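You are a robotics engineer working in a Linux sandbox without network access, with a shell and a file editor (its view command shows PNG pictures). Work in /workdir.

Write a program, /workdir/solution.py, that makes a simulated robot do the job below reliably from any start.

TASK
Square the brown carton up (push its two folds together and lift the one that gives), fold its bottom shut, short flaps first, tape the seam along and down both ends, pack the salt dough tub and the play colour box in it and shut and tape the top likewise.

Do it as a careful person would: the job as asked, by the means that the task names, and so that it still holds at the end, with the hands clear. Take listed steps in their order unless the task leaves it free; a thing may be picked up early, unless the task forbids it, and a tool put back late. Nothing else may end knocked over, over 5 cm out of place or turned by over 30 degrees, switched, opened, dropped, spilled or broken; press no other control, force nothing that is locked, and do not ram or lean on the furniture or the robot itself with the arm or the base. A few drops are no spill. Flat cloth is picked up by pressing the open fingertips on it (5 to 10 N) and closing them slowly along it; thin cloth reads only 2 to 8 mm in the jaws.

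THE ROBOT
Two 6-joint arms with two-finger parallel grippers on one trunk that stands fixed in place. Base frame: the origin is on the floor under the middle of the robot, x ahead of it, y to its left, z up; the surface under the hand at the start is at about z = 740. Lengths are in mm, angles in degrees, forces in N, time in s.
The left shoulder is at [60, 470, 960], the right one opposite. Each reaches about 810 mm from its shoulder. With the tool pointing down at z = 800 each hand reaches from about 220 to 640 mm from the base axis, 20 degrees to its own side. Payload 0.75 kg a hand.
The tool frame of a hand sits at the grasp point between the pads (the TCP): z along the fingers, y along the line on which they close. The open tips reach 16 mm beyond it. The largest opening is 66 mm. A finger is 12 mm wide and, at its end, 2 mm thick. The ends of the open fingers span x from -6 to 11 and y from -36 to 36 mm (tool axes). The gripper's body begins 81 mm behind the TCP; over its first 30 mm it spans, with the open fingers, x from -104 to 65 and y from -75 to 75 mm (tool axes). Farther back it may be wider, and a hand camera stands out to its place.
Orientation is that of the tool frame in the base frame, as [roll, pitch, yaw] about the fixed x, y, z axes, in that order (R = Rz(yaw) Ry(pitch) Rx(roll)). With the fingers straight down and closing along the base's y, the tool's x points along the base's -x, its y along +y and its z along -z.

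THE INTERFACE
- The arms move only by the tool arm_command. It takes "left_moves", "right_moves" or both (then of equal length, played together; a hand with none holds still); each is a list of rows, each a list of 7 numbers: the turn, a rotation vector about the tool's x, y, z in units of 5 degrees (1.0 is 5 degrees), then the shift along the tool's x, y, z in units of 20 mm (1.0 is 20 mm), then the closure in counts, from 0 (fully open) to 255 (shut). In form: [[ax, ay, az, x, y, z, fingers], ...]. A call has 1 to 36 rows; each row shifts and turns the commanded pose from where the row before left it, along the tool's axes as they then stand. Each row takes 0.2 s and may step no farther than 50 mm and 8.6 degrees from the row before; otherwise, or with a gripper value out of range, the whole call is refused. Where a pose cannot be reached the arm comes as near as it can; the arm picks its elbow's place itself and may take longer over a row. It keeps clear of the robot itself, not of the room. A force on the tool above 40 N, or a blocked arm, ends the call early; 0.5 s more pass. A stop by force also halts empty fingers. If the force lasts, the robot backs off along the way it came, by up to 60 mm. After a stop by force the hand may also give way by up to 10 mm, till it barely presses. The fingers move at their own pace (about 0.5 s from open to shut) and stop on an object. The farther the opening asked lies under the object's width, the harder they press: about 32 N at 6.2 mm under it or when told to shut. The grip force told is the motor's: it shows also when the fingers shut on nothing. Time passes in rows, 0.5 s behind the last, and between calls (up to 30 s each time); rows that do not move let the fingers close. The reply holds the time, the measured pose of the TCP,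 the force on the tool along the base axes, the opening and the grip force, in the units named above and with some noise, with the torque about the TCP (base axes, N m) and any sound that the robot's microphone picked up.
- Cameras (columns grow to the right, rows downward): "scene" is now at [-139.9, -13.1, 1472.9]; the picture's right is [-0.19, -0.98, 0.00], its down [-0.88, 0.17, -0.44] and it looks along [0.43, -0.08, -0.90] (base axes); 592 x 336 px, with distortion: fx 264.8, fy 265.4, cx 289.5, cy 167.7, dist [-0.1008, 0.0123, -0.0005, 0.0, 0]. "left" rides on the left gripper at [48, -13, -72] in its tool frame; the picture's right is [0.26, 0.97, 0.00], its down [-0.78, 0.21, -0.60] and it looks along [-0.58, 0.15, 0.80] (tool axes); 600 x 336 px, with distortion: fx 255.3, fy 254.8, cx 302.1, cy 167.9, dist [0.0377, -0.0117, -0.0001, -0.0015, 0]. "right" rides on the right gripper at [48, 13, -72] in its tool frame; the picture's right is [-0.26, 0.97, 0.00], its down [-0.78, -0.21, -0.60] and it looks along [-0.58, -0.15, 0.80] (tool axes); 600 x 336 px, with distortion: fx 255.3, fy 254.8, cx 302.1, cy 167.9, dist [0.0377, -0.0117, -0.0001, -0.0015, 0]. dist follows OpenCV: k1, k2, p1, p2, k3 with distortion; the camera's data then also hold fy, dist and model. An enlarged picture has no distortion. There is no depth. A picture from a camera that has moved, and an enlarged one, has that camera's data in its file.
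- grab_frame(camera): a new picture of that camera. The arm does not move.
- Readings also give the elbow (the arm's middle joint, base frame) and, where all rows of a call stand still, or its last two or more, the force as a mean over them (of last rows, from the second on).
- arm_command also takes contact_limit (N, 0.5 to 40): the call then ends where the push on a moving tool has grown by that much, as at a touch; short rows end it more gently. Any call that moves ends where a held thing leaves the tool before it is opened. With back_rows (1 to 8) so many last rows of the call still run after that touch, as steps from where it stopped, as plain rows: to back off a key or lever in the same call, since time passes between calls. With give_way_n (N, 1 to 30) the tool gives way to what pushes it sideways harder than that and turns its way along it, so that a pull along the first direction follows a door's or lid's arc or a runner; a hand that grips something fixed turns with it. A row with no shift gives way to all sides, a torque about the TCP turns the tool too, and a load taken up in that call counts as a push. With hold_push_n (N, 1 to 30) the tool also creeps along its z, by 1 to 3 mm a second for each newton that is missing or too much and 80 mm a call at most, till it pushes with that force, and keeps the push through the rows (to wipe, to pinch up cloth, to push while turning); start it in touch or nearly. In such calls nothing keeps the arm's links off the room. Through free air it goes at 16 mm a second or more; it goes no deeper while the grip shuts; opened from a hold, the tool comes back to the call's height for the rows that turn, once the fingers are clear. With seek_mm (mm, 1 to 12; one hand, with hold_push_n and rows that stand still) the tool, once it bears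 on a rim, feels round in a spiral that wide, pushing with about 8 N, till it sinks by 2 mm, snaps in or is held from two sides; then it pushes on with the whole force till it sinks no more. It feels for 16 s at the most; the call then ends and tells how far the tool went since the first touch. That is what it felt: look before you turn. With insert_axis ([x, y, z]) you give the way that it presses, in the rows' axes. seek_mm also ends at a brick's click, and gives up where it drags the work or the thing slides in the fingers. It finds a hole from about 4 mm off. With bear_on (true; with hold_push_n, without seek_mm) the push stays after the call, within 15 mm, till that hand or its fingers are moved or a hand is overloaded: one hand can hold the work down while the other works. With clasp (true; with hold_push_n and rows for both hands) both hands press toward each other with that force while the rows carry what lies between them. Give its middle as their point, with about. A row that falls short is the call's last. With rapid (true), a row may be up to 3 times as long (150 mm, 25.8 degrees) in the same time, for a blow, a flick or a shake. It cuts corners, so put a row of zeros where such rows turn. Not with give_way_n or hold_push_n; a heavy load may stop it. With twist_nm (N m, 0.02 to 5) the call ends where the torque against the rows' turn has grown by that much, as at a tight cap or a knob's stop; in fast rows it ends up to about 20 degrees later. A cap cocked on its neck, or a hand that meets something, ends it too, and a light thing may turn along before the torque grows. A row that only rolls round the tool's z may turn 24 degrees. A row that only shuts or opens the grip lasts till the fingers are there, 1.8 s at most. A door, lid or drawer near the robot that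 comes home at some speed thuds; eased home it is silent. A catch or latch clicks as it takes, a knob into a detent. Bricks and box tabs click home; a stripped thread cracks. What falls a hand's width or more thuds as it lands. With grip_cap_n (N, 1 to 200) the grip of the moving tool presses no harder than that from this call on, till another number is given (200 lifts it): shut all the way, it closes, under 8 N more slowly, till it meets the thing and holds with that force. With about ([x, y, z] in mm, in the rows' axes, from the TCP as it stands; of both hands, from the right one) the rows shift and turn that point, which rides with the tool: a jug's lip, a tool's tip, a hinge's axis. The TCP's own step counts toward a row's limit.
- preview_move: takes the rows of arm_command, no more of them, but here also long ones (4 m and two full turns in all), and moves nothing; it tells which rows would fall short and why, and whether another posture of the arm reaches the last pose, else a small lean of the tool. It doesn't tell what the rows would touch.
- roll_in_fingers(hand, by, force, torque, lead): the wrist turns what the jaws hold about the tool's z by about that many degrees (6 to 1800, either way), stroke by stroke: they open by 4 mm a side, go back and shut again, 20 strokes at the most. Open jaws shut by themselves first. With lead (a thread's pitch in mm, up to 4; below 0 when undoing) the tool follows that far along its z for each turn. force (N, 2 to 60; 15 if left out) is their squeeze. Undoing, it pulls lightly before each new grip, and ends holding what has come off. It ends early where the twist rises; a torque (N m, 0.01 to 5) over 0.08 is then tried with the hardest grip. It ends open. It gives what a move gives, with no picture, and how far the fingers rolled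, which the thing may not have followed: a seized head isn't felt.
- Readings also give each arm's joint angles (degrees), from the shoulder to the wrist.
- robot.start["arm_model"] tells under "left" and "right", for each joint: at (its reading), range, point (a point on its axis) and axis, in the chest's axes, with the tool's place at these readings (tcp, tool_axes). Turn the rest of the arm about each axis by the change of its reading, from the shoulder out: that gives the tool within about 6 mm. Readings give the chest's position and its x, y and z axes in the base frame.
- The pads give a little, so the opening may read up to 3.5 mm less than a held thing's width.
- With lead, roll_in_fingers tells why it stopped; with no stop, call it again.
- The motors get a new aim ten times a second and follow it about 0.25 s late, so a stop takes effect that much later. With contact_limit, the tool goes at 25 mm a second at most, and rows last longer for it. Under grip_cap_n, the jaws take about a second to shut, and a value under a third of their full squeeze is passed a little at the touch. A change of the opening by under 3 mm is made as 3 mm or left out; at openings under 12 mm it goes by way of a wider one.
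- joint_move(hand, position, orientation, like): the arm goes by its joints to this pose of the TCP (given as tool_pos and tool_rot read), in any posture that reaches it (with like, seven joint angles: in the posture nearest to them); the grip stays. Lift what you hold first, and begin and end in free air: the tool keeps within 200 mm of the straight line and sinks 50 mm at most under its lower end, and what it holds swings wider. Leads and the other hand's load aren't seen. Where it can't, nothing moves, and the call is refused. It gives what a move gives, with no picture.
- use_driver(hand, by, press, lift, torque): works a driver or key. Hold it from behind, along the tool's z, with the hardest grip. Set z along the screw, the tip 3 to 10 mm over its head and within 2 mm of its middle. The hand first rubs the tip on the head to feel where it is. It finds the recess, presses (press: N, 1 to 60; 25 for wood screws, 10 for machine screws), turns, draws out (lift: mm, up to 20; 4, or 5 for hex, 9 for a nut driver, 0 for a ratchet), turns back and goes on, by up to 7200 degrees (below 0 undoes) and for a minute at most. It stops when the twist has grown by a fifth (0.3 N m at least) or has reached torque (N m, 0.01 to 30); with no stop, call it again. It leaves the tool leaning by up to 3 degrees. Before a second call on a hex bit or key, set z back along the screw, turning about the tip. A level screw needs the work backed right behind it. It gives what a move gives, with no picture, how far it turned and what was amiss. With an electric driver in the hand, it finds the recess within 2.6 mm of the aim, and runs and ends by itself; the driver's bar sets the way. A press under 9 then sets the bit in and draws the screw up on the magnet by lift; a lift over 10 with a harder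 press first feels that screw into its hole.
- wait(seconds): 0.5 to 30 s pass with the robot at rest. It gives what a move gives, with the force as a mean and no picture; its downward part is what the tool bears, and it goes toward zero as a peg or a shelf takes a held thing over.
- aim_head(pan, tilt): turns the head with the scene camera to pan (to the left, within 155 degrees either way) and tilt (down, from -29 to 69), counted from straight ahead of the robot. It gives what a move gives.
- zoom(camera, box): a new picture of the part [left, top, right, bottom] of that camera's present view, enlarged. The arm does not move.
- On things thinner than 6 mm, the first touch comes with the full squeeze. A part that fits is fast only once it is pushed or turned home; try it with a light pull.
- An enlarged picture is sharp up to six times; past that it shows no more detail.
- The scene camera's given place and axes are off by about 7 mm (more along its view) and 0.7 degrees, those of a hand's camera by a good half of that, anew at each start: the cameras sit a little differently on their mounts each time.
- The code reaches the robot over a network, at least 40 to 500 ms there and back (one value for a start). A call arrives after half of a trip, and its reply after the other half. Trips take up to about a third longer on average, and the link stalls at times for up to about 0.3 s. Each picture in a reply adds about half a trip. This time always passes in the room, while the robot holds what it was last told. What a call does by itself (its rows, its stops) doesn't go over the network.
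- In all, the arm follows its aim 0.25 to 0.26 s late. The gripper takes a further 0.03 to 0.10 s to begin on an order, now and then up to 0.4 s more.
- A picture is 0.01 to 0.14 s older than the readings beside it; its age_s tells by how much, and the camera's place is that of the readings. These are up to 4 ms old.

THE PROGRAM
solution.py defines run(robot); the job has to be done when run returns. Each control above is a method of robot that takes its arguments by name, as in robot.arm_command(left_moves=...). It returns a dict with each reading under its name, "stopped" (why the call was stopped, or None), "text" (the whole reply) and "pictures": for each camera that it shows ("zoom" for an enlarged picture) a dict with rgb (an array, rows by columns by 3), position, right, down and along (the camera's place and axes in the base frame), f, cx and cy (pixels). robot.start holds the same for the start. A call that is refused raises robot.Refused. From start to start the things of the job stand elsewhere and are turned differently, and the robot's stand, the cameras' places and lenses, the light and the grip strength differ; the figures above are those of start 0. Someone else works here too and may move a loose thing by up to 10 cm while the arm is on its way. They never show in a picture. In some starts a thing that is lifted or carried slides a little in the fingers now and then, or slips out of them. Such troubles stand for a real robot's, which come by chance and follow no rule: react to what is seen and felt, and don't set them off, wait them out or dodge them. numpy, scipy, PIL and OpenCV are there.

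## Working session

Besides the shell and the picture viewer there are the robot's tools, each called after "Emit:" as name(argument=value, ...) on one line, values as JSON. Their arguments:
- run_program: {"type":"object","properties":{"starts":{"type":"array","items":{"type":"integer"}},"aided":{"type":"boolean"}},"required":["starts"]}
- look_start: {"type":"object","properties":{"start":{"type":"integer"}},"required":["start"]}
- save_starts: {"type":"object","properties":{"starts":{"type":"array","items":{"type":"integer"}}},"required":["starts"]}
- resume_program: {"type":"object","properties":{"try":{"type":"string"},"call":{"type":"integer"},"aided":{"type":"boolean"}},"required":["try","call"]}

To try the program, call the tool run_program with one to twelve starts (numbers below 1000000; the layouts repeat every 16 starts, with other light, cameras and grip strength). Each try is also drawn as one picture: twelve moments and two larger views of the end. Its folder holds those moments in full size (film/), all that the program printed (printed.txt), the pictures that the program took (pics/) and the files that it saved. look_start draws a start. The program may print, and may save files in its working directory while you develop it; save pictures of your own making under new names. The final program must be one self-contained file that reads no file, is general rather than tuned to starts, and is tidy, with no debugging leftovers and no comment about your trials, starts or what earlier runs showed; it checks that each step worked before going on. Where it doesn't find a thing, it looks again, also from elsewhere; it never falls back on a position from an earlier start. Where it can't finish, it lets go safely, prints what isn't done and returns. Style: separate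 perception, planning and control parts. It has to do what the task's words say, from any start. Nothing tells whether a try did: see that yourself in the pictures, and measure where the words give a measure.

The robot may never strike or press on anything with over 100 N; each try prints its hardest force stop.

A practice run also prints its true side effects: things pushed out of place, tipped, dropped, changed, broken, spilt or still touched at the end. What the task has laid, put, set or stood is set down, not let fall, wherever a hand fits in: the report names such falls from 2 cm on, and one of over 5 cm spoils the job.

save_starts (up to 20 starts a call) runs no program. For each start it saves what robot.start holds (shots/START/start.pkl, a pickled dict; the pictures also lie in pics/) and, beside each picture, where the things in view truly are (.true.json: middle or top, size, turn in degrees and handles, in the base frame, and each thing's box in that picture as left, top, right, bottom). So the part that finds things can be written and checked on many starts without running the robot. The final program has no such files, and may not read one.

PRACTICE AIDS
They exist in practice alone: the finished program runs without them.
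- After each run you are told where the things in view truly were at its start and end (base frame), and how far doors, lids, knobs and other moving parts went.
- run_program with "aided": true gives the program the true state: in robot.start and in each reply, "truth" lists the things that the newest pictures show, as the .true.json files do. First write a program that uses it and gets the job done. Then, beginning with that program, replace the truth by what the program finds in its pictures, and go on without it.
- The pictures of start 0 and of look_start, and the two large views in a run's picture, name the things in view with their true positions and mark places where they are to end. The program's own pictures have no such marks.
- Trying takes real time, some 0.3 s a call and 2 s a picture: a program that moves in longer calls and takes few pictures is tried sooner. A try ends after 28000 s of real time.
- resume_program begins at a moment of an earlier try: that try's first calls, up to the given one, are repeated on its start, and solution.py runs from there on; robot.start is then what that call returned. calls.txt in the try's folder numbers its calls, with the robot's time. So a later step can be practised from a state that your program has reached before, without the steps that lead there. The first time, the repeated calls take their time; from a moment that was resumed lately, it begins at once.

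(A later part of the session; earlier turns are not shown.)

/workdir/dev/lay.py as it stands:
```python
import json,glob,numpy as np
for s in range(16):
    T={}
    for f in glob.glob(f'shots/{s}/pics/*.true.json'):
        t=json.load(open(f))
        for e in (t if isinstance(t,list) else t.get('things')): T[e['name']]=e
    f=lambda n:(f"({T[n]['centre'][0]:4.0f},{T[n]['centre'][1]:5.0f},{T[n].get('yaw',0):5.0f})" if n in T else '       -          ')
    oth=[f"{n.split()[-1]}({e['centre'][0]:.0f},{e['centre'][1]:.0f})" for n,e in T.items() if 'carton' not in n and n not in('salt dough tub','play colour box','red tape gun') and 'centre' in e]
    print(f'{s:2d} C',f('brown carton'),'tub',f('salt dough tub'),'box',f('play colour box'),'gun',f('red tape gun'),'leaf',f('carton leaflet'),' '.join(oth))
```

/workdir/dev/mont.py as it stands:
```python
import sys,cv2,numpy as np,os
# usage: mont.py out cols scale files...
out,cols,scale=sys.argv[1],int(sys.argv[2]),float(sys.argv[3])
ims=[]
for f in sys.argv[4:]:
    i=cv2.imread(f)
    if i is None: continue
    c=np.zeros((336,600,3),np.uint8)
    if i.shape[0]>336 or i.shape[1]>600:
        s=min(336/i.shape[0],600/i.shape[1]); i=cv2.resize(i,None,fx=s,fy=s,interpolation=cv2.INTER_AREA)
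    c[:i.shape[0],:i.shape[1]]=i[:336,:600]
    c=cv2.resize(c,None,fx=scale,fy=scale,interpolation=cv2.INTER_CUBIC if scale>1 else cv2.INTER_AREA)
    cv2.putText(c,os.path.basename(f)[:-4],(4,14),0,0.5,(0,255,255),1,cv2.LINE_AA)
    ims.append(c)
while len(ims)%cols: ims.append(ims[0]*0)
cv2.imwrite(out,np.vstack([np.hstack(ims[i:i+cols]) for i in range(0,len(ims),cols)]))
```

```bash
cd /workdir; d=$(ls -d runs/*|tail -1); cut -c1-170 $d/log.txt; cd $d; python3 ../../dev/mont.py ../../view/m.png 3 1 b.png c.png e.png f1.png f5.png f11.png
```

```text
   T start ([472.0, -96.0, 742.0], -92.0, 0) {'bbf': 0.0, 'btf': 0.0, 'bw': 178.0, 'fbf': 0.0, 'ftf': 0.0, 'lbf': 0.0, 'ltf': 0.0, 'lw': 2.0}
   1.9  l cmd [330. 139. 950.] err [-1.7 -3.2  6.5] [-0.4 -0.4 -0.3] F [0.5, 0.2, 3.2] op 0.0
   4.0  r cmd [ 330. -330.  950.] err [ 0.8  3.5 -1.2] [ 0.1  0.7 -0.1] F [6.2, 3.9, -0.3] op 0.0
   6.2  r tip [ 470.5 -171.8  800.1] err [ 1.  -5.9  0.1] [ 0.2  0.5 -0.1] F [-8.6, -6.3, 1.7] op 0.0 
   7.3  r tip [ 472.6 -166.6  767.1] err [ 3.  -0.7  5.1] [ 0.5 -0.  -0.2] F [1.3, 0.9, 2.8] op 0.0 
  10.6 touch r tip [ 472.3 -165.3  758.6] err [2.7 0.5 5.6] [ 0.6 -0.1 -0.2] F [0.5, 0.2, 4.0] op 0.0 
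  13.1  r cmd [469.6 -91.  769. ] err [ 0.7 -1.4  0.6] [ 0.1  0.5 -0.1] F [-10.9, -10.3, 1.8] op 0.0
  14.2  r cmd [469.6 -91.  809. ] err [ -3.4  -3.5 -17.7] [-0.9  1.6 -0.3] F [0.5, -1.0, -4.5] op 0.0
  16.4  r cmd [ 360. -330.  900.] err [ 2.3  1.4 -1.7] [ 0.4  0.4 -0.1] F [6.1, 5.6, -1.2] op 0.0
   T 0 ([472.0, -96.0, 742.0], -92.0, 0) {'bbf': 0.0, 'btf': 0.0, 'bw': 178.0, 'fbf': 0.0, 'ftf': 0.0, 'lbf': 0.0, 'ltf': 0.0, 'lw': 2.0, 'rbf': -0.0}
  20.9  l cmd [ 321.6 -105.8  880. ] err [ 4.3  3.5 -0.4] [0.4 0.1 0.3] F [-3.9, 15.0, 0.2] op 0.0
  24.9 above l tip [ 336.2 -106.1  755.6] err [ 0.5 -3.9 35.2] [-1.1 -0.6 -0.2] F [-2.3, 6.4, 6.8] op 0.0 
  27.1 touch l tip [ 335.3 -103.3  743.9] err [-0.4 -1.1 29.5] [-0.9 -0.4 -0.4] F [-0.4, 1.5, 3.3] op 0.0 
  33.6 h l tip [ 339.2 -102.1  742.7] err [-2.3  5.6 38.6] [-0.7 -0.2 -0.9] F [1.0, -1.6, 3.1] op 0.0 
  34.8 adv l tip [ 339.5 -102.9  745.4] err [-8.3  9.3 34.6] [-0.8 -0.3 -0.7] F [-7.5, 23.6, 7.0] op 0.0  left hand out of reach, approached as far as the arm can: row 1 
  35.9 adv l tip [ 344.3 -102.   745.8] err [-15.6  14.1  31. ] [-1.  -0.4 -0.7] F [-4.6, 13.7, 3.1] op 0.0  left hand out of reach, approached as far as the arm can: row
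  37.0 adv l tip [ 351.  -104.4  752.9] err [-21.2  16.8  34.5] [-1.5 -0.7 -1. ] F [-2.2, 3.5, 3.0] op 0.0  left hand out of reach, approached as far as the arm can: row 
  38.0 adv l tip [ 353.1 -102.4  749.7] err [-28.6  21.5  34.8] [-1.3 -0.5 -1.1] F [-7.3, 19.8, 5.6] op 0.0  left hand out of reach, approached as far as the arm can: row
   T b ([472.0, -96.0, 742.0], -92.0, 0) {'bbf': 0.0, 'btf': 0.0, 'bw': 178.0, 'fbf': 0.0, 'ftf': 0.0, 'lbf': 0.0, 'ltf': 0.0, 'lw': 2.0, 'rbf': -0.0}
  46.5 touch l tip [ 354.2 -103.9  745.1] err [-27.7  20.2  44.1] [-2.  -1.3 -1.7] F [0.4, -7.7, 8.2] op 0.0 
   T c ([472.0, -96.0, 742.0], -92.0, 0) {'bbf': 0.0, 'btf': 0.0, 'bw': 178.0, 'fbf': -0.1, 'ftf': 0.0, 'lbf': 0.6, 'ltf': 0.0, 'lw': 2.0, 'rbf': -0.0}
  49.6  r cmd [ 402.4 -368.7  880. ] err [-4.3  4.2  1.3] [ 0.2  0.3 -0. ] F [-6.7, 2.8, 0.9] op 65.9
  53.3 above r tip [ 414.8 -343.3  776.8] err [ 9.6  5.  21.7] [ 0.7 -3.   0.6] F [-0.4, 2.0, 30.2] op 63.1  stops so far: 1, the hardest at 53 N
  60.1 touch r tip [ 418.5 -341.5  778.4] err [ 3.   0.4 11.4] [ 0.4 -1.4  0.1] F [-11.5, -1.0, 23.9] op 64.3  stops so far: 2, the hardest at 53 N
  66.6 h r tip [ 402.4 -346.6  780.1] err [-0.6 -2.3 -5.2] [-0.5  0.1 -0.1] F [2.9, -1.3, -4.8] op 65.9  stops so far: 2, the hardest at 53 N
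  67.7 in r tip [ 403.1 -342.   780.3] err [-0.9 -2.6 -4.8] [-0.4  0.1 -0. ] F [-3.0, -1.4, -1.5] op 65.9  stops so far: 2, the hardest at 53 N
  68.8 in r tip [ 403.7 -337.8  780.5] err [-0.8 -2.7 -4.1] [-0.4  0.1 -0.1] F [-3.2, -1.5, -0.4] op 65.9  stops so far: 2, the hardest at 53 N
  70.0 in r tip [ 404.5 -334.2  780.5] err [ 0.1 -3.2 -3.5] [-0.4 -0.  -0.1] F [-2.3, -1.2, -0.2] op 65.9  stops so far: 2, the hardest at 53 N
  71.0 in r tip [ 405.3 -329.6  780.4] err [ 1.5 -3.  -3. ] [-0.4 -0.1 -0.1] F [0.4, -1.5, -0.5] op 65.9  stops so far: 2, the hardest at 53 N
  72.1 in r tip [ 405.3 -326.9  779.9] err [ 2.9 -4.2 -2.9] [-0.4 -0.1 -0.3] F [3.6, -1.9, -2.0] op 65.9  stops so far: 2, the hardest at 53 N
   T e ([472.0, -96.0, 742.0], -92.0, 0) {'bbf': 0.0, 'btf': 0.0, 'bw': 178.0, 'fbf': -0.0, 'ftf': 0.0, 'lbf': 0.5, 'ltf': 0.0, 'lw': 2.0, 'rbf': -0.0}
  73.8 up r tip [ 402.7 -325.   785.9] err [ 1.7 -3.9 -6.9] [-0.4 -0.  -0.4] F [6.5, -1.2, -5.7] op 65.9  stops so far: 2, the hardest at 53 N
  74.8 up r tip [ 403.4 -323.4  799.9] err [ 1.  -3.4 -8.3] [-0.6 -0.1 -0.5] F [6.5, -0.9, -6.5] op 65.9  stops so far: 2, the hardest at 53 N
   T f1 ([472.0, -96.0, 742.0], -92.0, 0) {'bbf': 0.0, 'btf': 0.0, 'bw': 178.0, 'fbf': -0.0, 'ftf': 0.0, 'lbf': 0.5, 'ltf': 0.0, 'lw': 2.0, 'rbf': -0.0}
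  76.5 up r tip [ 403.4 -322.1  813.2] err [ 0.4 -4.3 -7.6] [-0.5 -0.  -0.6] F [4.7, -1.3, -5.9] op 65.9  stops so far: 2, the hardest at 53 N
  77.6 up r tip [ 403.1 -317.4  822.6] err [-0.6 -3.8 -8.5] [-0.6  0.2 -0.6] F [3.2, 0.2, -6.8] op 65.9  stops so far: 2, the hardest at 53 N
   T f3 ([472.0, -96.0, 742.0], -92.0, 0) {'bbf': 0.0, 'btf': 0.0, 'bw': 178.0, 'fbf': -0.0, 'ftf': 0.0, 'lbf': 0.5, 'ltf': 0.0, 'lw': 2.0, 'rbf': -0.0}
  79.3 up r tip [ 402.  -313.3  833.1] err [-2.6 -3.7 -9.5] [-0.6  0.7 -0.5] F [-1.4, 0.7, -6.7] op 65.9  stops so far: 2, the hardest at 53 N
  80.4 up r tip [ 406.  -309.1  844. ] err [-1.1 -4.7 -9.8] [-0.6  0.8 -0.6] F [-1.4, -0.4, -5.4] op 65.9  stops so far: 2, the hardest at 53 N
   T f5 ([472.0, -96.0, 742.0], -92.0, 0) {'bbf': 0.0, 'btf': 0.0, 'bw': 178.0, 'fbf': -0.0, 'ftf': 0.0, 'lbf': 0.5, 'ltf': 0.0, 'lw': 2.0, 'rbf': -0.0}
  82.1 up r tip [ 404.5 -300.1  855.2] err [-1.6 -2.9 -8.8] [-0.6  0.5 -0.1] F [3.8, -1.4, -5.3] op 65.9  stops so far: 2, the hardest at 53 N
  83.1 up r tip [ 403.6 -295.7  863. ] err [-2.9 -3.7 -8.9] [-0.5  0.8 -0.4] F [-1.0, -1.3, -5.3] op 65.9  stops so far: 2, the hardest at 53 N
   T f7 ([472.0, -96.0, 742.0], -92.0, 0) {'bbf': 0.0, 'btf': 0.0, 'bw': 178.0, 'fbf': -0.0, 'ftf': 0.0, 'lbf': 0.5, 'ltf': 0.0, 'lw': 2.0, 'rbf': -0.0}
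  84.8 up r tip [ 405.7 -286.6  871.7] err [-2.3 -3.1 -8.9] [-0.6  0.9 -0.3] F [-0.7, -1.9, -5.9] op 65.9  stops so far: 2, the hardest at 53 N
  85.9 up r tip [ 404.2 -278.2  878. ] err [ -3.7  -2.7 -10.3] [-0.7  0.9 -0.1] F [-0.3, -1.3, -5.9] op 65.9  stops so far: 2, the hardest at 53 N
   T f9 ([472.0, -96.0, 742.0], -92.0, 0) {'bbf': 0.0, 'btf': 0.0, 'bw': 178.0, 'fbf': -0.0, 'ftf': 0.0, 'lbf': 0.4, 'ltf': 0.0, 'lw': 2.0, 'rbf': -0.0}
  87.6 up r tip [ 405.8 -269.1  887.3] err [-3.8 -2.2 -9.5] [-0.8  0.9 -0.1] F [-1.1, -0.7, -5.6] op 65.9  stops so far: 2, the hardest at 53 N
  88.7 up r tip [ 405.1 -259.7  890.5] err [ -5.   -1.9 -11.8] [-1.   0.9  0.1] F [-0.8, -1.2, -5.5] op 65.9  stops so far: 2, the hardest at 53 N
   T f11 ([472.0, -96.0, 742.0], -92.0, 0) {'bbf': 0.0, 'btf': 0.0, 'bw': 178.0, 'fbf': -0.0, 'ftf': 0.0, 'lbf': 0.4, 'ltf': 0.0, 'lw': 2.0, 'rbf': -0.0}
```

View /workdir/view/m.png

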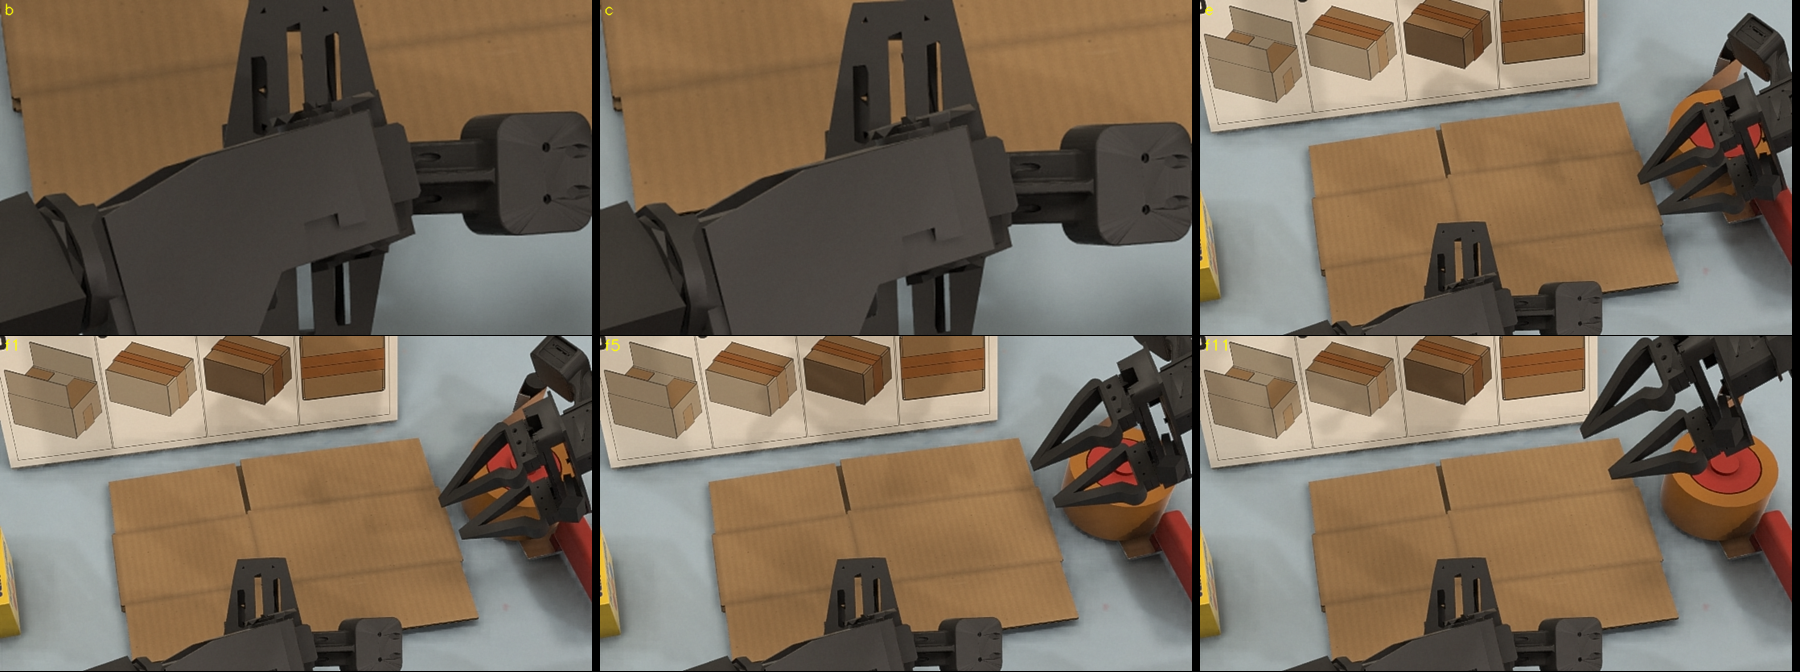

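```bash
cd /workdir; cat dev/fit2.py; python3 dev/fit2.py runs/011_start12/raw.txt 2>&1 | tail -30; tail -5 runs/011_start12/calls.txt; grep -n "stopped" runs/*/log.txt | cut -c1-260 | head -12
```

```text
import numpy as np,json,sys
from scipy.spatial.transform import Rotation as Rot
np.set_printoptions(precision=2,suppress=True,linewidth=200)
exec(open('/workdir/dev/kin.py').read())
for h in SH:
    A=[];prev=None
    for l in list(open(sys.argv[1]))[:92]:
        d=json.loads(l)
        if d['h']!=h: continue
        q=ik(h,np.array(d['mp']),Rot.from_euler('xyz',d['mr'],degrees=True).as_matrix()); qc=ik(h,np.array(d['p']),np.array(d['R']))
        p,R,J,e,w=fk(h,q); tau=J.T@np.r_[d['F'],d['M']]
        g=(J[:3].T@[0,0,-1])*0
        # gravity lever of a mass 90 mm beyond the wrist, and of the elbow
        c=w+R[:,2]*90; gh=np.array([J[3:,j]@np.cross((c-o)/1000,[0,0,-1]) for j,o in enumerate([SH[h],SH[h],e,w,w,w])])
        gw=np.array([J[3:,j]@np.cross((w-o)/1000,[0,0,-1]) for j,o in enumerate([SH[h],SH[h],e,w,w,w])])
        if prev is not None: A.append([np.degrees(q-qc),np.degrees(qc-prev),tau,gh,gw])
        prev=q
    A=np.array(A)
    for j in range(6):
        e,dq,tau,gh,gw=A[:,:,j].T; m=abs(dq)>1.5
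        X=np.c_[np.sign(dq),np.ones(len(e)),gh] if j not in(0,5) else np.c_[np.sign(dq),np.ones(len(e))]
        k=np.linalg.lstsq(X[m],e[m],rcond=None)[0]
        X2=np.c_[np.radians(e),X[:,1:]]; k2=np.linalg.lstsq(X2,tau,rcond=None)[0]
        print(h,j,m.sum(),'err~',k,'res',np.std(X[m]@k-e[m]).round(2),'| tau~',k2,'res',np.std(X2@k2-tau).round(2))
left 0 32 err~ [-0.31 -0.15] res 0.17 | tau~ [35.93  0.06] res 0.84
left 1 36 err~ [-0.62 -0.45  3.06] res 0.22 | tau~ [-10.66  -0.59   2.16] res 0.62
left 2 42 err~ [-0.6   0.1   2.47] res 0.26 | tau~ [206.14   0.3   -9.91] res 0.85
left 3 34 err~ [-0.28  0.29  2.75] res 0.21 | tau~ [-4.56 -0.    2.94] res 0.4
left 4 42 err~ [-0.21 -0.34  6.  ] res 0.28 | tau~ [-111.5    -0.53    3.48] res 1.41
left 5 39 err~ [-0.37 -0.24] res 0.33 | tau~ [7.33 0.  ] res 0.07
right 0 28 err~ [-0.38 -0.11] res 0.12 | tau~ [32.55  0.1 ] res 0.5
right 1 39 err~ [-0.48 -0.17  2.29] res 0.35 | tau~ [12.28 -0.77  2.06] res 0.67
right 2 39 err~ [-0.51  1.44 -3.1 ] res 0.21 | tau~ [234.68  -4.5    8.99] res 1.03
right 3 32 err~ [-0.17  0.12  9.34] res 0.18 | tau~ [-23.83   0.1    3.96] res 0.36
right 4 36 err~ [-0.1  -0.    3.31] res 0.25 | tau~ [-80.42   0.03   3.12] res 1.41
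right 5 36 err~ [-0.38  0.1 ] res 0.32 | tau~ [ 6.05 -0.  ] res 0.06
62 128.5 s arm_command
63 128.6 s preview_move
64 128.6 s preview_move
65 128.7 s preview_move
66 129.9 s arm_command
runs/005_start0/log.txt:38:  42.4  r cmd [ 260. -200.  730.] err [ 5.6  1.8 26.2] [ 0.5 -0.5 -0.1] F [0.9, 2.2, 2.7] op 0.0 stopped in row 6 (right hand): the force on the tool changed by as much as was asked; the commanded pose now lies on the row's line, as 
runs/005_start0/log.txt:60:stopped in row 6 (right hand): the force on the tool changed by as much as was asked; the commanded pose now lies on the row's line, as far along as the tool got
runs/006_start12/log.txt:22:  21.4  r cmd [ 403.  -120.   883.8] err [ 43.5 -68.8  -1. ] [-2.8 -1.2 -6.1] F [6.0, 4.2, 1.3] op 0.0 stopped in row 4 (right hand): the arm was blocked; the commanded pose is now the measured one stops so far: 1 stopped in row 4 (
runs/007_start12/log.txt:27:  16.0  l cmd [364.5  63.1 752.5] err [39.  51.2  1.6] [2.5 0.2 3.9] F [0.2, -0.3, 1.7] op 0.0 stopped in row 1 (left hand): the force on the tool passed its limit at 40 N (the readings are from after the stop); the commanded pose i
runs/007_start12/log.txt:28:  16.0  r cmd [ 371.5 -186.1  752.5] err [ 28.1 -50.8   1.5] [-1.3  0.3 -5.1] F [-2.4, -1.6, 2.6] op 0.0 stopped in row 1 (left hand): the force on the tool passed its limit at 40 N (the readings are from after the stop); the comman
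runs/013_start12/log.txt:47:  49.1 s r tip [ 372.6 -234.5  741.1] err [0. 0. 0.] [0. 0. 0.] F [-3.7, -2.4, 3.2] op 0.0 stopped in row 1 (left hand): the arm was blocked (hand on something outside); the commanded pose is now the measured one stops so far: 1 sto
```

```bash
cd /workdir; mkdir -p src; cat > src/a_base.py <<'EOF'
"""Square up a flat carton, shut and tape its bottom, pack it, shut and tape its top."""
import cv2
import numpy as np
from scipy.optimize import least_squares
from scipy.spatial.transform import Rotation

# ======================================================================== geometry

X, Y, Z = np.eye(3)
HANDS = ('left', 'right')


class Failed(Exception):
    """A step did not work and cannot be made good."""


def vec(*values):
    return np.array(values, float)


def unit(v):
    v = np.asarray(v, float)
    return v / np.linalg.norm(v)


def sind(a):
    return np.sin(np.radians(a))


def cosd(a):
    return np.cos(np.radians(a))


def wrap(angle, period=360.0):
    return (angle + period / 2) % period - period / 2


def turn(rotvec):
    """Rotation matrix of a rotation vector given in degrees."""
    return Rotation.from_rotvec(np.radians(np.asarray(rotvec, float))).as_matrix()


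def rotvec(R):
    return np.degrees(Rotation.from_matrix(R).as_rotvec())


def frame(z, y):
    """Orientation whose z axis is z and whose y axis is as near to y as can be."""
    z = unit(z)
    y = unit(np.asarray(y, float) - z * np.dot(y, z))
    return np.column_stack([np.cross(y, z), y, z])


class Pose:
    """A rigid placement: position p in mm and orientation R."""

    def __init__(self, p=(0, 0, 0), R=np.eye(3)):
        self.p, self.R = np.array(p, float), np.array(R, float)

    def __call__(self, *local):
        return self.p + self.R @ np.ravel(local)

    def __mul__(self, other):
        return Pose(self(other.p), self.R @ other.R)

    def __add__(self, shift):
        return Pose(self.p + np.asarray(shift, float), self.R)

    def inverse(self):
        return Pose(-self.R.T @ self.p, self.R.T)

    def turned(self, rotation, centre):
        R = turn(rotation)
        return Pose(centre + R @ (self.p - centre), R @ self.R)

    def toward(self, other, share):
        return Pose(self.p + (other.p - self.p) * share,
                    self.R @ turn(rotvec(self.R.T @ other.R) * share))


DOWN = frame(-Z, Y)
TIP = vec(0, 0, 16)


def at(point, R, local=TIP):
    """The tool pose that puts a point of the tool at a point of the room."""
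    return Pose(np.asarray(point, float) - R @ np.asarray(local, float), R)


# ======================================================================== arm model

SHOULDER = {'left': vec(60, 470, 960), 'right': vec(60, -470, 960)}
UPPER_ARM, FOREARM, HAND, ELBOW_BEND = 305.9, 300.0, 199.7, 11.23
JOINT_LOW = vec(-175, -104, 2, -175, -105, -175)
JOINT_HIGH = vec(175, 70, 178, 175, 126, 175)
JOINT_PLAY = vec(0.35, 0.55, 0.55, 0.22, 0.15, 0.37)
SAG_PER_LEVER = vec(0, 2.7, 0, 5.0, 4.6, 0)
SAG_FIXED = vec(0, -0.3, 0.68, 0, -0.15, 0)


def about_z(a):
    c, s = cosd(a), sind(a)
    return np.array([[c, -s, 0], [s, c, 0], [0, 0, 1]])


def about_y(a):
    c, s = cosd(a), sind(a)
    return np.array([[c, 0, s], [0, 1, 0], [-s, 0, c]])


def forward(hand, q):
    """Tool pose, joint axes and a point on each axis at the joint angles q."""
    waist = about_z(q[0])
    upper = waist @ about_y(q[1])
    fore = upper @ about_y(q[2])
    rolled = fore @ about_z(q[3])
    pitched = rolled @ about_y(q[4])
    tool = pitched @ about_z(q[5])
    base = SHOULDER[hand]
    elbow = base + upper @ vec(sind(ELBOW_BEND), 0, cosd(ELBOW_BEND)) * UPPER_ARM
    wrist = elbow + fore[:, 2] * FOREARM
    axes = np.array([Z, waist[:, 1], waist[:, 1], fore[:, 2], rolled[:, 1], tool[:, 2]])
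    return Pose(wrist + tool[:, 2] * HAND, tool), axes, np.array([base, base, elbow, wrist, wrist, wrist])


def inverse(hand, pose, near=None):
    """Joint angles for a tool pose, in the wrist posture nearest to near; None if out of reach."""
    w = pose.p - pose.R[:, 2] * HAND - SHOULDER[hand]
    cos_elbow = (w @ w - UPPER_ARM ** 2 - FOREARM ** 2) / (2 * UPPER_ARM * FOREARM)
    if abs(cos_elbow) > 1:
        return None
    elbow = np.degrees(np.arccos(cos_elbow))
    waist = np.degrees(np.arctan2(w[1], w[0]))
    shoulder = np.degrees(np.arctan2(np.hypot(w[0], w[1]), w[2])
                          - np.arctan2(FOREARM * sind(elbow), UPPER_ARM + FOREARM * cosd(elbow))) - ELBOW_BEND
    M = (about_z(waist) @ about_y(shoulder + elbow + ELBOW_BEND)).T @ pose.R
    roll, pitch, spin = np.degrees([np.arctan2(M[1, 2], M[0, 2]), np.arccos(np.clip(M[2, 2], -1, 1)),
                                    np.arctan2(M[2, 1], -M[2, 0])])
    q = vec(waist, shoulder, elbow + ELBOW_BEND, roll, pitch, spin)
    if near is None:
        return q
    flipped = vec(*q[:3], wrap(roll + 180), -pitch, wrap(spin + 180))
    return min((q, flipped), key=lambda c: np.abs(wrap(c - near)).sum())


def joint_margin(hand, pose, near=None):
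    """Degrees left to the nearest joint limit or to the stretched elbow; below zero if out of reach."""
    q = inverse(hand, pose, near)
    if q is None:
        return -99.0
    return min((q - JOINT_LOW).min(), (JOINT_HIGH - q).min(), q[2] - ELBOW_BEND - 8)


def sag(hand, q):
    """How far each joint rests off its aim under the arm's own weight."""
    pose, axes, points = forward(hand, q)
    weight_at = points[3] + pose.R[:, 2] * 90
    lever = np.einsum('ij,ij->i', axes, np.cross((weight_at - points) / 1000, -Z))
    return SAG_PER_LEVER * lever + SAG_FIXED
EOF
cat > src/b_control.py <<'EOF'


# ======================================================================== control

OPEN, SHUT = 0, 255


class Arm:
    """What the program knows of one arm: its aim, its command and the play in its joints."""

    def __init__(self, hand, reading):
        self.hand = hand
        self.read(reading)
        self.closure = OPEN
        self.rebase(self.pose)

    def read(self, reading):
        get = lambda name: np.array(reading[f'{self.hand}_{name}'], float)
        self.pose = Pose(get('tool_pos'), Rotation.from_euler('xyz', get('tool_rot'), degrees=True).as_matrix())
        self.force, self.opening = get('wrist_force'), float(get('opening'))
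        mirror = vec(-1, 1, 1, -1, 1, -1) if self.hand == 'left' else 1
        self.q = get('joint angles')[[0, 1, 3, 4, 5, 6]] * mirror

    def rebase(self, command):
        """Start afresh from the measured pose, after the robot has set its command by itself."""
        self.command, self.aim, self.q_aim = command, self.pose, self.q
        self.trim = np.zeros(6)
        q_command = inverse(self.hand, command, self.q)
        lead = np.zeros(6) if q_command is None else wrap(q_command - self.q) + sag(self.hand, self.q)
        self.play = np.clip(lead / JOINT_PLAY, -1, 1)

    def row_to(self, aim):
        """One row that brings the tool to aim, allowing for friction and sag in the joints."""
        q = inverse(self.hand, aim, self.q_aim)
        if q is None:
            raise Failed(f'the {self.hand} hand cannot reach {aim.p.round()}')
        self.play = np.clip(self.play + wrap(q - self.q_aim) / 0.15, -1, 1)
        self.aim, self.q_aim = aim, q
        goal = forward(self.hand, q + JOINT_PLAY * self.play - sag(self.hand, q) + self.trim)[0]
        step = self.command.inverse() * goal
        shift, spin = step.p, rotvec(step.R)
        shift = shift * min(1, 49.5 / max(np.linalg.norm(shift), 1e-9))
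        spin = spin * min(1, 8.5 / max(np.linalg.norm(spin), 1e-9))
        self.command = self.command * Pose(shift, turn(spin))
        return [*map(float, spin / 5), *map(float, shift / 20), int(self.closure)]

    def point(self, local=TIP):
        return self.pose(local)


class Rig:
    """The robot's two arms and its cameras."""

    def __init__(self, robot):
        self.robot = robot
        self.arms = {hand: Arm(hand, robot.start) for hand in HANDS}
        self.left, self.right = self.arms['left'], self.arms['right']
        self.reply = robot.start

    def call(self, name, **arguments):
        self.reply = getattr(self.robot, name)(**arguments)
        if 'left_tool_pos' in self.reply:
            for arm in self.arms.values():
                arm.read(self.reply)
        return self.reply

    def swing(self, arm, pose):
        """Go to a pose by the joints, through free air."""
        q = inverse(arm.hand, pose)
        if q is None:
            raise Failed(f'the {arm.hand} hand cannot reach {pose.p.round()}')
        command = forward(arm.hand, q - sag(arm.hand, q))[0]
        like = q * (vec(-1, 1, 1, -1, 1, -1) if arm.hand == 'left' else 1)
        self.call('joint_move', hand=arm.hand, position=command.p.tolist(),
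                  orientation=Rotation.from_matrix(command.R).as_euler('xyz', degrees=True).tolist(),
                  like=np.insert(like, 2, 0).tolist())
        arm.rebase(arm.pose if self.reply['stopped'] else command)

    def move(self, paths, step=30.0, spin=6.0, ease=True, **options):
        """Lead one arm or both through lists of poses, in step with each other. True unless stopped."""
        paths = {arm: [path] if isinstance(path, Pose) else list(path) for arm, path in paths.items()}
        legs = max(len(path) for path in paths.values())
        last = {arm: arm.aim for arm in paths}
        moments = []
        for leg in range(legs):
            goal = {arm: path[min(leg, len(path) - 1)] for arm, path in paths.items()}
            length = max(max(np.linalg.norm(goal[arm].p - last[arm].p) / step,
                             np.linalg.norm(rotvec(last[arm].R.T @ goal[arm].R)) / spin) for arm in paths)
            count = max(1, int(np.ceil(length - 1e-6)))
            shares = list(np.arange(1, count + 1) / count)
            if ease and leg == legs - 1 and length * step / count > 12:
                shares.insert(-1, 1 - 0.2 / count)
            moments += [{arm: last[arm].toward(goal[arm], share) for arm in paths} for share in shares]
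            last = goal
        return all(self.play(moments[i:i + 36], **options) for i in range(0, len(moments), 36))

    def play(self, moments, **options):
        """Send one call's worth of aims, and keep track of the command if the call ends early."""
        arms = list(moments[0])
        trail = {arm: [arm.command] for arm in arms}
        rows = {f'{arm.hand}_moves': [] for arm in arms}
        for moment in moments:
            for arm in arms:
                rows[f'{arm.hand}_moves'].append(arm.row_to(moment[arm]))
                trail[arm].append(arm.command)
        stopped = self.call('arm_command', **rows, **options)['stopped']
        if stopped and "row's line" in stopped:
            row = min(int(stopped.split('row')[1].split()[0].strip(':;,')), len(moments))
            for arm in arms:
                start, end = trail[arm][row - 1], trail[arm][row]
                way = end.p - start.p
                share = (arm.pose.p - start.p) @ way / max(way @ way, 1e-9)
                arm.rebase(Pose(start.p + way * share, start.toward(end, np.clip(share, 0, 1)).R))
        elif stopped:
            for arm in self.arms.values():
                arm.rebase(arm.pose)
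        return not stopped

    def settle(self, *arms, within=1.5, tries=3):
        """Trim the joints till the tool rests where it is aimed."""
        for _ in range(tries):
            off = [arm for arm in arms if np.linalg.norm(arm.point() - arm.aim(TIP)) > within]
            if not off:
                break
            for arm in off:
                error = wrap(arm.q_aim - inverse(arm.hand, arm.pose, arm.q_aim))
                wrong = np.abs(error) > 0.07
                back = wrong & (error * arm.play < 0)
                arm.trim += np.where(wrong, error, 0)
                arm.play = np.where(back, np.sign(error) * 0.7, arm.play)
            self.play([{arm: arm.aim for arm in off}])

    def grip(self, arm, closure, **options):
        arm.closure = closure
        self.call('arm_command', **{f'{arm.hand}_moves': [[0, 0, 0, 0, 0, 0, int(closure)]]}, **options)
        return arm.opening

    def touch(self, arm, shift, force=4.0, step=4.0):
        """Go on along shift till the tool meets something. True if it did."""
        return not self.move({arm: arm.aim + shift}, step=step, ease=False, contact_limit=force)
EOF
cat > dev/dbg.py <<'EOF'


# ---- debugging helpers (development only)
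import json as _json
np.set_printoptions(precision=1,suppress=True,linewidth=200)
LOG=open('log.txt','w')
def log(*a): print(*a,file=LOG,flush=True)
def save(name,pic):
    cv2.imwrite(name+'.png',pic['rgb'][:,:,::-1])
    _json.dump({k:(v.tolist() if hasattr(v,'tolist') else v) for k,v in pic.items() if k!='rgb'},open(name+'.json','w'))
def _proj(pic,P):
    d=np.array(P,float)-pic['position']; x,y=(d@pic['right'])/(d@pic['along']),(d@pic['down'])/(d@pic['along'])
    k=pic.get('dist',[0]*5); r2=x*x+y*y; s=1+k[0]*r2+k[1]*r2*r2
    return pic['cx']+pic['f']*x*s,pic['cy']+pic.get('fy',pic['f'])*y*s
TRUTH={}; _last={}
_call=Rig.call
def _logged(self,name,**kw):
    r=_call(self,name,**kw)
    for t in r.get('truth') or []: TRUTH[t['name']]=t
    if 'scene' in (r.get('pictures') or {}): _last['scene']=r['pictures']['scene']
    notes=[l[:150] for l in r['text'].split('\n') if l and not l.startswith(('left_','right_','clock','chest','head','right joints','left joints','stops so far')) and name not in('zoom','grab_frame') and "row's line" not in l]
    if notes: log('   !',name,*notes)
    return r
Rig.call=_logged
def show(rig,arm,tag='',t=TIP):
    log(f"{rig.reply.get('clock',0):6.1f} {tag} {arm.hand[0]}",arm.point(t),'err',arm.point(t)-arm.aim(t),rotvec(arm.pose.R@arm.aim.R.T),'F',arm.force,'op',arm.opening)
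def carton(tag=''):
    c=TRUTH.get('brown carton')
    log('   T',tag,c and (c['centre'],c['yaw'],c['tilt']),' '.join(''.join(w[0] for w in n.split()[2:])+'=%.0f'%t['now'] for n,t in sorted(TRUTH.items()) if 'now' in t and 'carton' in n))
def look(rig,name,P=None,w=80):
    if P is None or 'scene' not in _last:
        pic=rig.call('grab_frame',camera='scene')['pictures']['scene']
    if P is not None:
        pic=_last['scene']; u,v=_proj(pic,P); H,W=pic['rgb'].shape[:2]; h=w*.566
        u=np.clip(u,w,W-w); v=np.clip(v,h,H-h)
        pic=rig.call('zoom',camera='scene',box=[int(u-w),int(v-h),int(u+w),int(v+h)])['pictures']['zoom']
    save(name,pic); carton(name); return pic
def true_frame():
    c=TRUTH['brown carton']; return Pose(c['centre'][:2]+[0.],about_z(c['yaw']+90))
EOF
cat > dev/x.sh <<'EOF'
#!/bin/bash
# build an experiment: base + control + debug + stdin
cd /workdir; cat src/a_base.py src/b_control.py $EXTRA dev/dbg.py - > solution.py; python3 -m py_compile solution.py
EOF
cat > dev/last.sh <<'EOF'
#!/bin/bash
# show the last run's log and a montage: last.sh cols scale files...
cd /workdir; d=$(ls -d runs/*|tail -1); echo $d; cut -c1-190 $d/log.txt | tail -${N:-200}; tail -5 $d/printed.txt; cd $d; [ $# -gt 0 ] && python3 ../../dev/mont.py ../../view/m.png "$@"
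EOF
chmod +x dev/*.sh
dev/x.sh <<'EOF'
def run(robot):
    rig=Rig(robot); L,R=rig.left,rig.right
    rig.swing(L,Pose([330,200,980],DOWN)); rig.swing(R,Pose([330,-330,980],DOWN)); show(rig,L); show(rig,R)
    look(rig,'0'); P=true_frame(); C=P(0,-70,780)
    rig.grip(R,SHUT); rig.grip(L,SHUT)
    # drag the carton further out and to the left
    Rd=turn([15,-10,0])@DOWN
    rig.move({R:[at(P(0,-70,800),Rd),at(P(0,-70,768),Rd)]}); show(rig,R,'above')
    log(rig.touch(R,-30*Z)); show(rig,R,'touch')
    rig.move({R:R.aim+[0,0,-1]}); show(rig,R,'press')
    rig.move({R:R.aim+[45,35,0]},step=8); show(rig,R,'drag')
    rig.move({R:[R.aim+[0,0,50],Pose([360,-330,930],DOWN)]}); show(rig,R,'off')
    look(rig,'1',C); P=true_frame()
    RL=turn([-12,0,0])@frame([sind(32),0,-cosd(32)],X)
    log(joint_margin('left',at(P(-135,-15,740),RL)))
    rig.move({L:[at(P(-140,-15,880),RL),at(P(-137,-15,756),RL)]}); show(rig,L,'above'); rig.settle(L); show(rig,L,'settled')
    rig.move({L:L.aim+[0,0,-5]}); show(rig,L)
    log(rig.touch(L,-30*Z)); show(rig,L,'touch'); z0=L.point()[2]
    rig.move({L:at(P(-135,-15,z0+6),RL)}); show(rig,L,'up')
    rig.move({L:at(P(-126,-15,z0+6),RL)}); show(rig,L,'up'); rig.settle(L,within=1); show(rig,L,'settled')
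    rig.move({L:at(P(-108,-15,z0+6),RL)},step=4); show(rig,L,'in')
    look(rig,'b',C)
    log(rig.touch(L,-12*Z,force=10,step=2)); show(rig,L,'touch')
    rig.move({L:L.aim+[0,0,-3]}); show(rig,L,'press')
    look(rig,'c',C); P=true_frame()
    RR=frame([0,sind(55),-cosd(55)],[0,1,1]); t=(0,-35,16); R.closure=OPEN
    rig.move({R:[at(P(-65,-275,880),RR,t),at(P(-65,-255,756),RR,t)]}); show(rig,R,'above',t)
    log(rig.touch(R,-30*Z)); show(rig,R,'touch',t); z1=R.point(t)[2]
    rig.move({R:at(P(-65,-248,z1+1.5),RR,t)}); show(rig,R,'up',t); rig.settle(R,within=1); show(rig,R,'settled',t)
    rig.move({R:at(P(-65,-230,z1+1.5),RR,t)},step=4); show(rig,R,'in',t)
    look(rig,'e',C)
    for i in range(6):
        th=5+i*8
        rig.move({R:at(P(-65,-100-130*cosd(th),z1+130*sind(th)),RR,t)},step=5); show(rig,R,'up',t)
        look(rig,'f%d'%i,C)
EOF
```

```text
(no output)
```

Emit:
run_program(starts=[12], aided=true)

```text
start 12: the program ran to its end; ended at 52 s after 47 calls; force stops 0; side effects: none; picture: runs/015_start12/film.png
truly, at the start (base frame, mm): brown carton middle [403.0, 5.0, 742.0], turned -90.0 degrees; salt dough tub middle [442.0, 196.0, 771.0], turned 13.0 degrees; brown carton inside top [361.0, 5.0, 813.0], turned -90.0 degrees; play colour box middle [466.0, 296.0, 765.0], turned -91.0 degrees; brown carton back bottom flap middle [319.0, -135.0, 751.0], turned to 0.0 degrees (shut 90.0, open 0.0); brown carton back wall middle [403.0, -135.0, 751.0], turned to 178.0 degrees (shut 90.0, open 0.0); brown carton front bottom flap middle [319.0, 5.0, 742.0], turned to 0.0 degrees (shut 90.0, open 0.0); brown carton left bottom flap middle [323.0, 35.0, 748.0], turned to 0.0 degrees (shut 90.0, open 0.0); brown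 carton back top flap middle [487.0, -135.0, 751.0], turned to 0.0 degrees (shut 90.0, open 0.0); brown carton left wall middle [403.0, 35.0, 748.0], turned to 2.0 degrees (shut 90.0, open 0.0); brown carton front top flap middle [487.0, 5.0, 742.0], turned to 0.0 degrees (shut 90.0, open 0.0); brown carton left top flap middle [483.0, 35.0, 748.0], turned to 0.0 degrees (shut 90.0, open 0.0); pin cap middle [423.0, 450.0, 749.0], turned 90.0 degrees; press piston middle [528.0, 445.0, 777.0], turned 90.0 degrees; noodle die middle [328.0, 450.0, 747.0], turned 90.0 degrees; red tape gun middle [442.0, -371.0, 769.0], turned 10.0 degrees
truly, at the end (base frame, mm): brown carton middle [403.0, 15.0, 742.0], turned -91.0 degrees; salt dough tub middle [442.0, 196.0, 771.0], turned 13.0 degrees; brown carton inside top [361.0, 15.0, 813.0], turned -91.0 degrees; play colour box middle [466.0, 296.0, 765.0], turned -91.0 degrees; brown carton front bottom flap middle [319.0, 16.0, 742.0], turned to 0.0 degrees (shut 90.0, open 0.0); brown carton left bottom flap middle [323.0, 46.0, 748.0], turned to 0.0 degrees (shut 90.0, open 0.0); brown carton right bottom flap middle [319.0, -154.0, 744.0], turned to 0.0 degrees (shut 90.0, open 0.0); brown carton back bottom flap middle [316.0, -124.0, 750.0], turned to 0.1 degrees (shut 90.0, open 0.0); brown carton back wall middle [400.0, -125.0, 751.0], turned to 178.0 degrees (shut 90.0, open 0.0); brown carton left wall middle [403.0, 45.0, 748.0], turned to 2.0 degrees (shut 90.0, open 0.0); brown carton back top flap middle [483.0, -127.0, 750.0], turned to 0.2 degrees (shut 90.0, open 0.0); red tape gun middle [442.0, -371.0, 769.0], turned 10.0 degrees; brown carton left top flap middle [483.0, 43.0, 748.0], turned to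 0.1 degrees (shut 90.0, open 0.0); brown carton front top flap middle [486.0, 13.0, 742.0], turned to 0.1 degrees (shut 90.0, open 0.0); carton leaflet middle [767.0, -65.0, 873.0], turned -90.0 degrees; noodle die middle [328.0, 450.0, 747.0], turned 90.0 degrees
truly, parts that move: brown carton back bottom flap turns from 90 (shut) to 0 (open) degrees: 0 at the start, 0 to 0.1 on the way, 0.1 at the end; brown carton back wall turns from 90 (shut) to 0 (open) degrees: 178 at the start, 178 to 178 on the way, 178 at the end; brown carton front bottom flap turns from 90 (shut) to 0 (open) degrees: 0 at the start, 0 to 0 on the way, 0 at the end; brown carton left bottom flap turns from 90 (shut) to 0 (open) degrees: 0 at the start, 0 to 0 on the way, 0 at the end; brown carton back top flap turns from 90 (shut) to 0 (open) degrees: 0 at the start, 0 to 0.2 on the way, 0.2 at the end; brown carton left wall turns from 90 (shut) to 0 (open) degrees: 2 at the start, 2 to 2 on the way, 2 at the end; brown carton front top flap turns from 90 (shut) to 0 (open) degrees: 0 at the start, 0 to 0.1 on the way, 0.1 at the end; brown carton left top flap turns from 90 (shut) to 0 (open) degrees: 0 at the start, 0 to 0.1 on the way, 0.1 at the end
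```

```bash
cd /workdir; dev/last.sh 3 1 1.png c.png e.png f1.png f3.png f5.png
```

```text
runs/015_start12
   2.7  l [332.3 199.2 962.8] err [-0.2  0.1  0.2] [-0.1 -0.1  0.1] F [ 7.2 -5.4  1.4] op 66.0
   2.7  r [ 331.9 -327.3  963.9] err [0. 0. 0.] [0. 0. 0.] F [6.7 4.2 1.6] op 66.0
   T 0 ([403.0, 5.0, 742.0], -90.0, 0) bbf=0 btf=0 bw=178 fbf=0 ftf=0 lbf=0 ltf=0 lw=2
   8.6 above r [401.4 -65.9 766.9] err [-1.6 -0.9 -1.1] [-0.   0.4  0.1] F [-1.3 -1.4  3.2] op 0.0
True
  10.5 touch r [401.5 -64.7 751.4] err [0. 0. 0.] [0. 0. 0.] F [-1.5 -1.2  0.5] op 0.0
  11.4 press r [400.6 -65.8 751.2] err [-0.9 -1.1  0.9] [-0.3  0.4 -0.4] F [ 2.8  4.7 -2.9] op 0.0
  13.6 drag r [449.9 -29.4 763.5] err [ 3.4  0.2 13.2] [ 0.5 -0.4 -0.1] F [-8.9 -9.2  3.3] op 0.0
  16.9 off r [ 361.2 -332.1  922.2] err [ 1.2 -2.1  8.2] [ 0.3 -0.1 -0.3] F [ 8.   4.5 -0.4] op 0.0
   T 1 ([403.0, 5.0, 742.0], -90.0, 0) bbf=0 btf=0 bw=178 fbf=0 ftf=0 lbf=0 ltf=0 lw=2 rbf=-0
27.063573786881392
   ! arm_command left hand out of reach, approached as far as the arm can: row 20 (row 20: the arm would meet the robot's body; short by 23.0 mm and 0.0 degrees)
  21.6 above l [264.9  -9.9 800.4] err [-1.1  0.1 44.4] [ 0.1 -0.  -0.3] F [ 0.  -0.4  2.9] op 0.0
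   ! arm_command left hand out of reach, approached as far as the arm can: row 1 (row 1: the arm would meet the robot's body; short by 47.0 mm and 1.0 degrees)
   ! arm_command left hand out of reach, approached as far as the arm can: row 1 (row 1: the arm would meet the robot's body; short by 49.0 mm and 1.0 degrees)
   ! arm_command left hand out of reach, approached as far as the arm can: row 1 (row 1: the arm would meet the robot's body; short by 47.0 mm and 2.0 degrees)
  24.0 settled l [265.4  -9.3 799.9] err [-0.6  0.7 43.9] [ 0.1 -0.  -0.1] F [ 0.4 -1.   4.3] op 0.0
   ! arm_command left hand out of reach, approached as far as the arm can: row 1 (row 1: the arm would meet the robot's body; short by 4.0 mm and 0.0 degrees)
  24.8  l [265.4  -9.2 799.7] err [-0.6  0.8 48.7] [ 0.1 -0.  -0.1] F [ 0.6 -0.4  3.5] op 0.0
   ! arm_command left hand out of reach, approached as far as the arm can: row 1 (row 1: the arm would meet the robot's body; short by 5.0 mm and 0.0 degrees)
False
  25.5 touch l [265.3  -8.8 798.5] err [-0.7  1.2 77.5] [ 0.2 -0.  -0.1] F [0.6 0.4 3.1] op 0.0
  26.9 up l [280.2 -28.7 879.6] err [ 12.2 -18.7  75. ] [ 0.5 -3.6  1.1] F [ 0.6  1.7 -5.2] op 0.0
  27.7 up l [283.6 -29.9 880.1] err [  6.6 -19.9  75.5] [ 0.2 -3.5  0.6] F [-1.3  4.  -1.3] op 0.0
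   ! arm_command left hand out of reach, approached as far as the arm can: row 1 (row 1: the arm would meet the robot's body; short by 14.0 mm and 2.0 degrees)
  30.0 settled l [236.   20.7 784. ] err [-41.   30.7 -20.5] [ 0.1 10.3 -5.1] F [ 1.3 -0.4  2.7] op 0.0
   ! arm_command left hand out of reach, approached as far as the arm can: row 1 (row 1: the arm would meet the robot's body; short by 22.0 mm and 0.0 degrees)
  30.8 in l [236.2  21.1 783.3] err [-58.8  31.1 -21.3] [ 0.1 10.2 -5.2] F [ 1.1 -1.6  2.5] op 0.0
   T b ([403.0, 5.0, 742.0], -90.0, 0) bbf=0 btf=0 bw=178 fbf=0 ftf=0 lbf=0 ltf=0 lw=2 rbf=-0
   ! arm_command left hand out of reach, approached as far as the arm can: row 2 (row 2: the arm would meet the robot's body; short by 3.0 mm and 0.0 degrees)
False
  31.9 touch l [235.1  22.  781.6] err [-59.9  32.  -10.9] [ 0.1 10.4 -4.6] F [ 1.1 -0.3  3.7] op 0.0
   ! arm_command left hand out of reach, approached as far as the arm can: row 1 (row 1: the arm would meet the robot's body; short by 4.0 mm and 0.0 degrees)
  32.7 press l [234.9  22.5 781.2] err [-60.1  32.5  -8.3] [ 0.1 10.4 -4.6] F [ 1.2 -2.3  2.3] op 0.0
   T c ([403.0, 5.0, 742.0], -90.0, 0) bbf=0 btf=0 bw=178 fbf=0 ftf=0 lbf=0 ltf=0 lw=2 rbf=-0
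  36.6 above r [ 343.  -248.5  764.8] err [5.  1.5 8.8] [ 0.7 -0.4 -0.4] F [-4.7 -1.2  5.4] op 65.5
False
  38.8 touch r [ 343.6 -247.9  735.6] err [5.6 2.1 9.6] [ 0.7 -0.5 -0.4] F [-5.  -3.2  8.5] op 65.5
  39.7 up r [ 341.3 -241.3  745.2] err [3.3 1.7 8.1] [ 0.6 -0.1 -0.6] F [ 4.5  0.4 -7. ] op 65.5
  42.0 settled r [ 337.9 -243.7  736.2] err [-0.1 -0.7 -0.9] [-0.2 -0.   0. ] F [ 3.2 -0.2  1.7] op 65.5
  43.6 in r [ 339.2 -225.6  736.1] err [ 1.2 -0.6 -0.9] [ 0.1  0.1 -0.1] F [-5.1 -2.4  5.3] op 65.5
   T e ([403.0, 5.0, 742.0], -90.0, 0) bbf=0 btf=0 bw=178 fbf=0 ftf=0 lbf=0 ltf=0 lw=2 rbf=-0
  44.7 up r [ 336.2 -225.6  744.5] err [-1.8 -1.1 -2.4] [-0.2  0.2  0.1] F [ 5.4  0.7 -8.4] op 65.8
   T f0 ([402.0, 6.0, 743.0], -91.0, 1) bbf=0 btf=0 bw=178 fbf=0 ftf=0 lbf=0 ltf=0 lw=2 rbf=-0
  46.3 up r [ 337.3 -224.   762.4] err [-0.7 -2.3 -2.4] [-0.2  0.2  0. ] F [ 5.5 -0.6 -8.3] op 65.8
   T f1 ([402.0, 8.0, 748.0], -91.0, 4) bbf=0 btf=0 bw=178 fbf=0 ftf=0 lbf=0 ltf=0 lw=2 rbf=-0
  47.8 up r [ 336.6 -218.5  779.8] err [-1.4 -2.1 -2.4] [-0.3  0.4  0.1] F [ 3.5  1.2 -7.5] op 65.8
   T f2 ([403.0, 12.0, 753.0], -91.0, 7) bbf=0 btf=0 bw=178 fbf=0 ftf=0 lbf=0 ltf=0 lw=2 rbf=-0
  49.3 up r [ 339.5 -209.   797.9] err [ 1.5 -0.3 -0.7] [-0.1  0.4  0.2] F [-1.4 -1.  -6.3] op 65.5
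   T f3 ([403.0, 15.0, 742.0], -91.0, 0) bbf=0 btf=0 bw=178 fbf=0 ftf=0 lbf=0 ltf=0 lw=2 rbf=0
  50.8 up r [ 340.3 -199.3  813.4] err [ 2.3 -0.4 -0.5] [-0.   0.  -0.2] F [-0.6 -1.2 -5.7] op 65.5
   T f4 ([403.0, 15.0, 742.0], -91.0, 0) bbf=0 btf=0 bw=178 fbf=0 ftf=0 lbf=0 ltf=0 lw=2 rbf=0
  52.2 up r [ 340.2 -187.5  827.1] err [ 2.2 -0.6 -0.4] [-0.1  0.  -0.1] F [-1.  -1.4 -6.5] op 65.5
   T f5 ([403.0, 15.0, 742.0], -91.0, 0) bbf=0 btf=0 bw=178 fbf=0 ftf=0 lbf=0 ltf=0 lw=2 rbf=0
```

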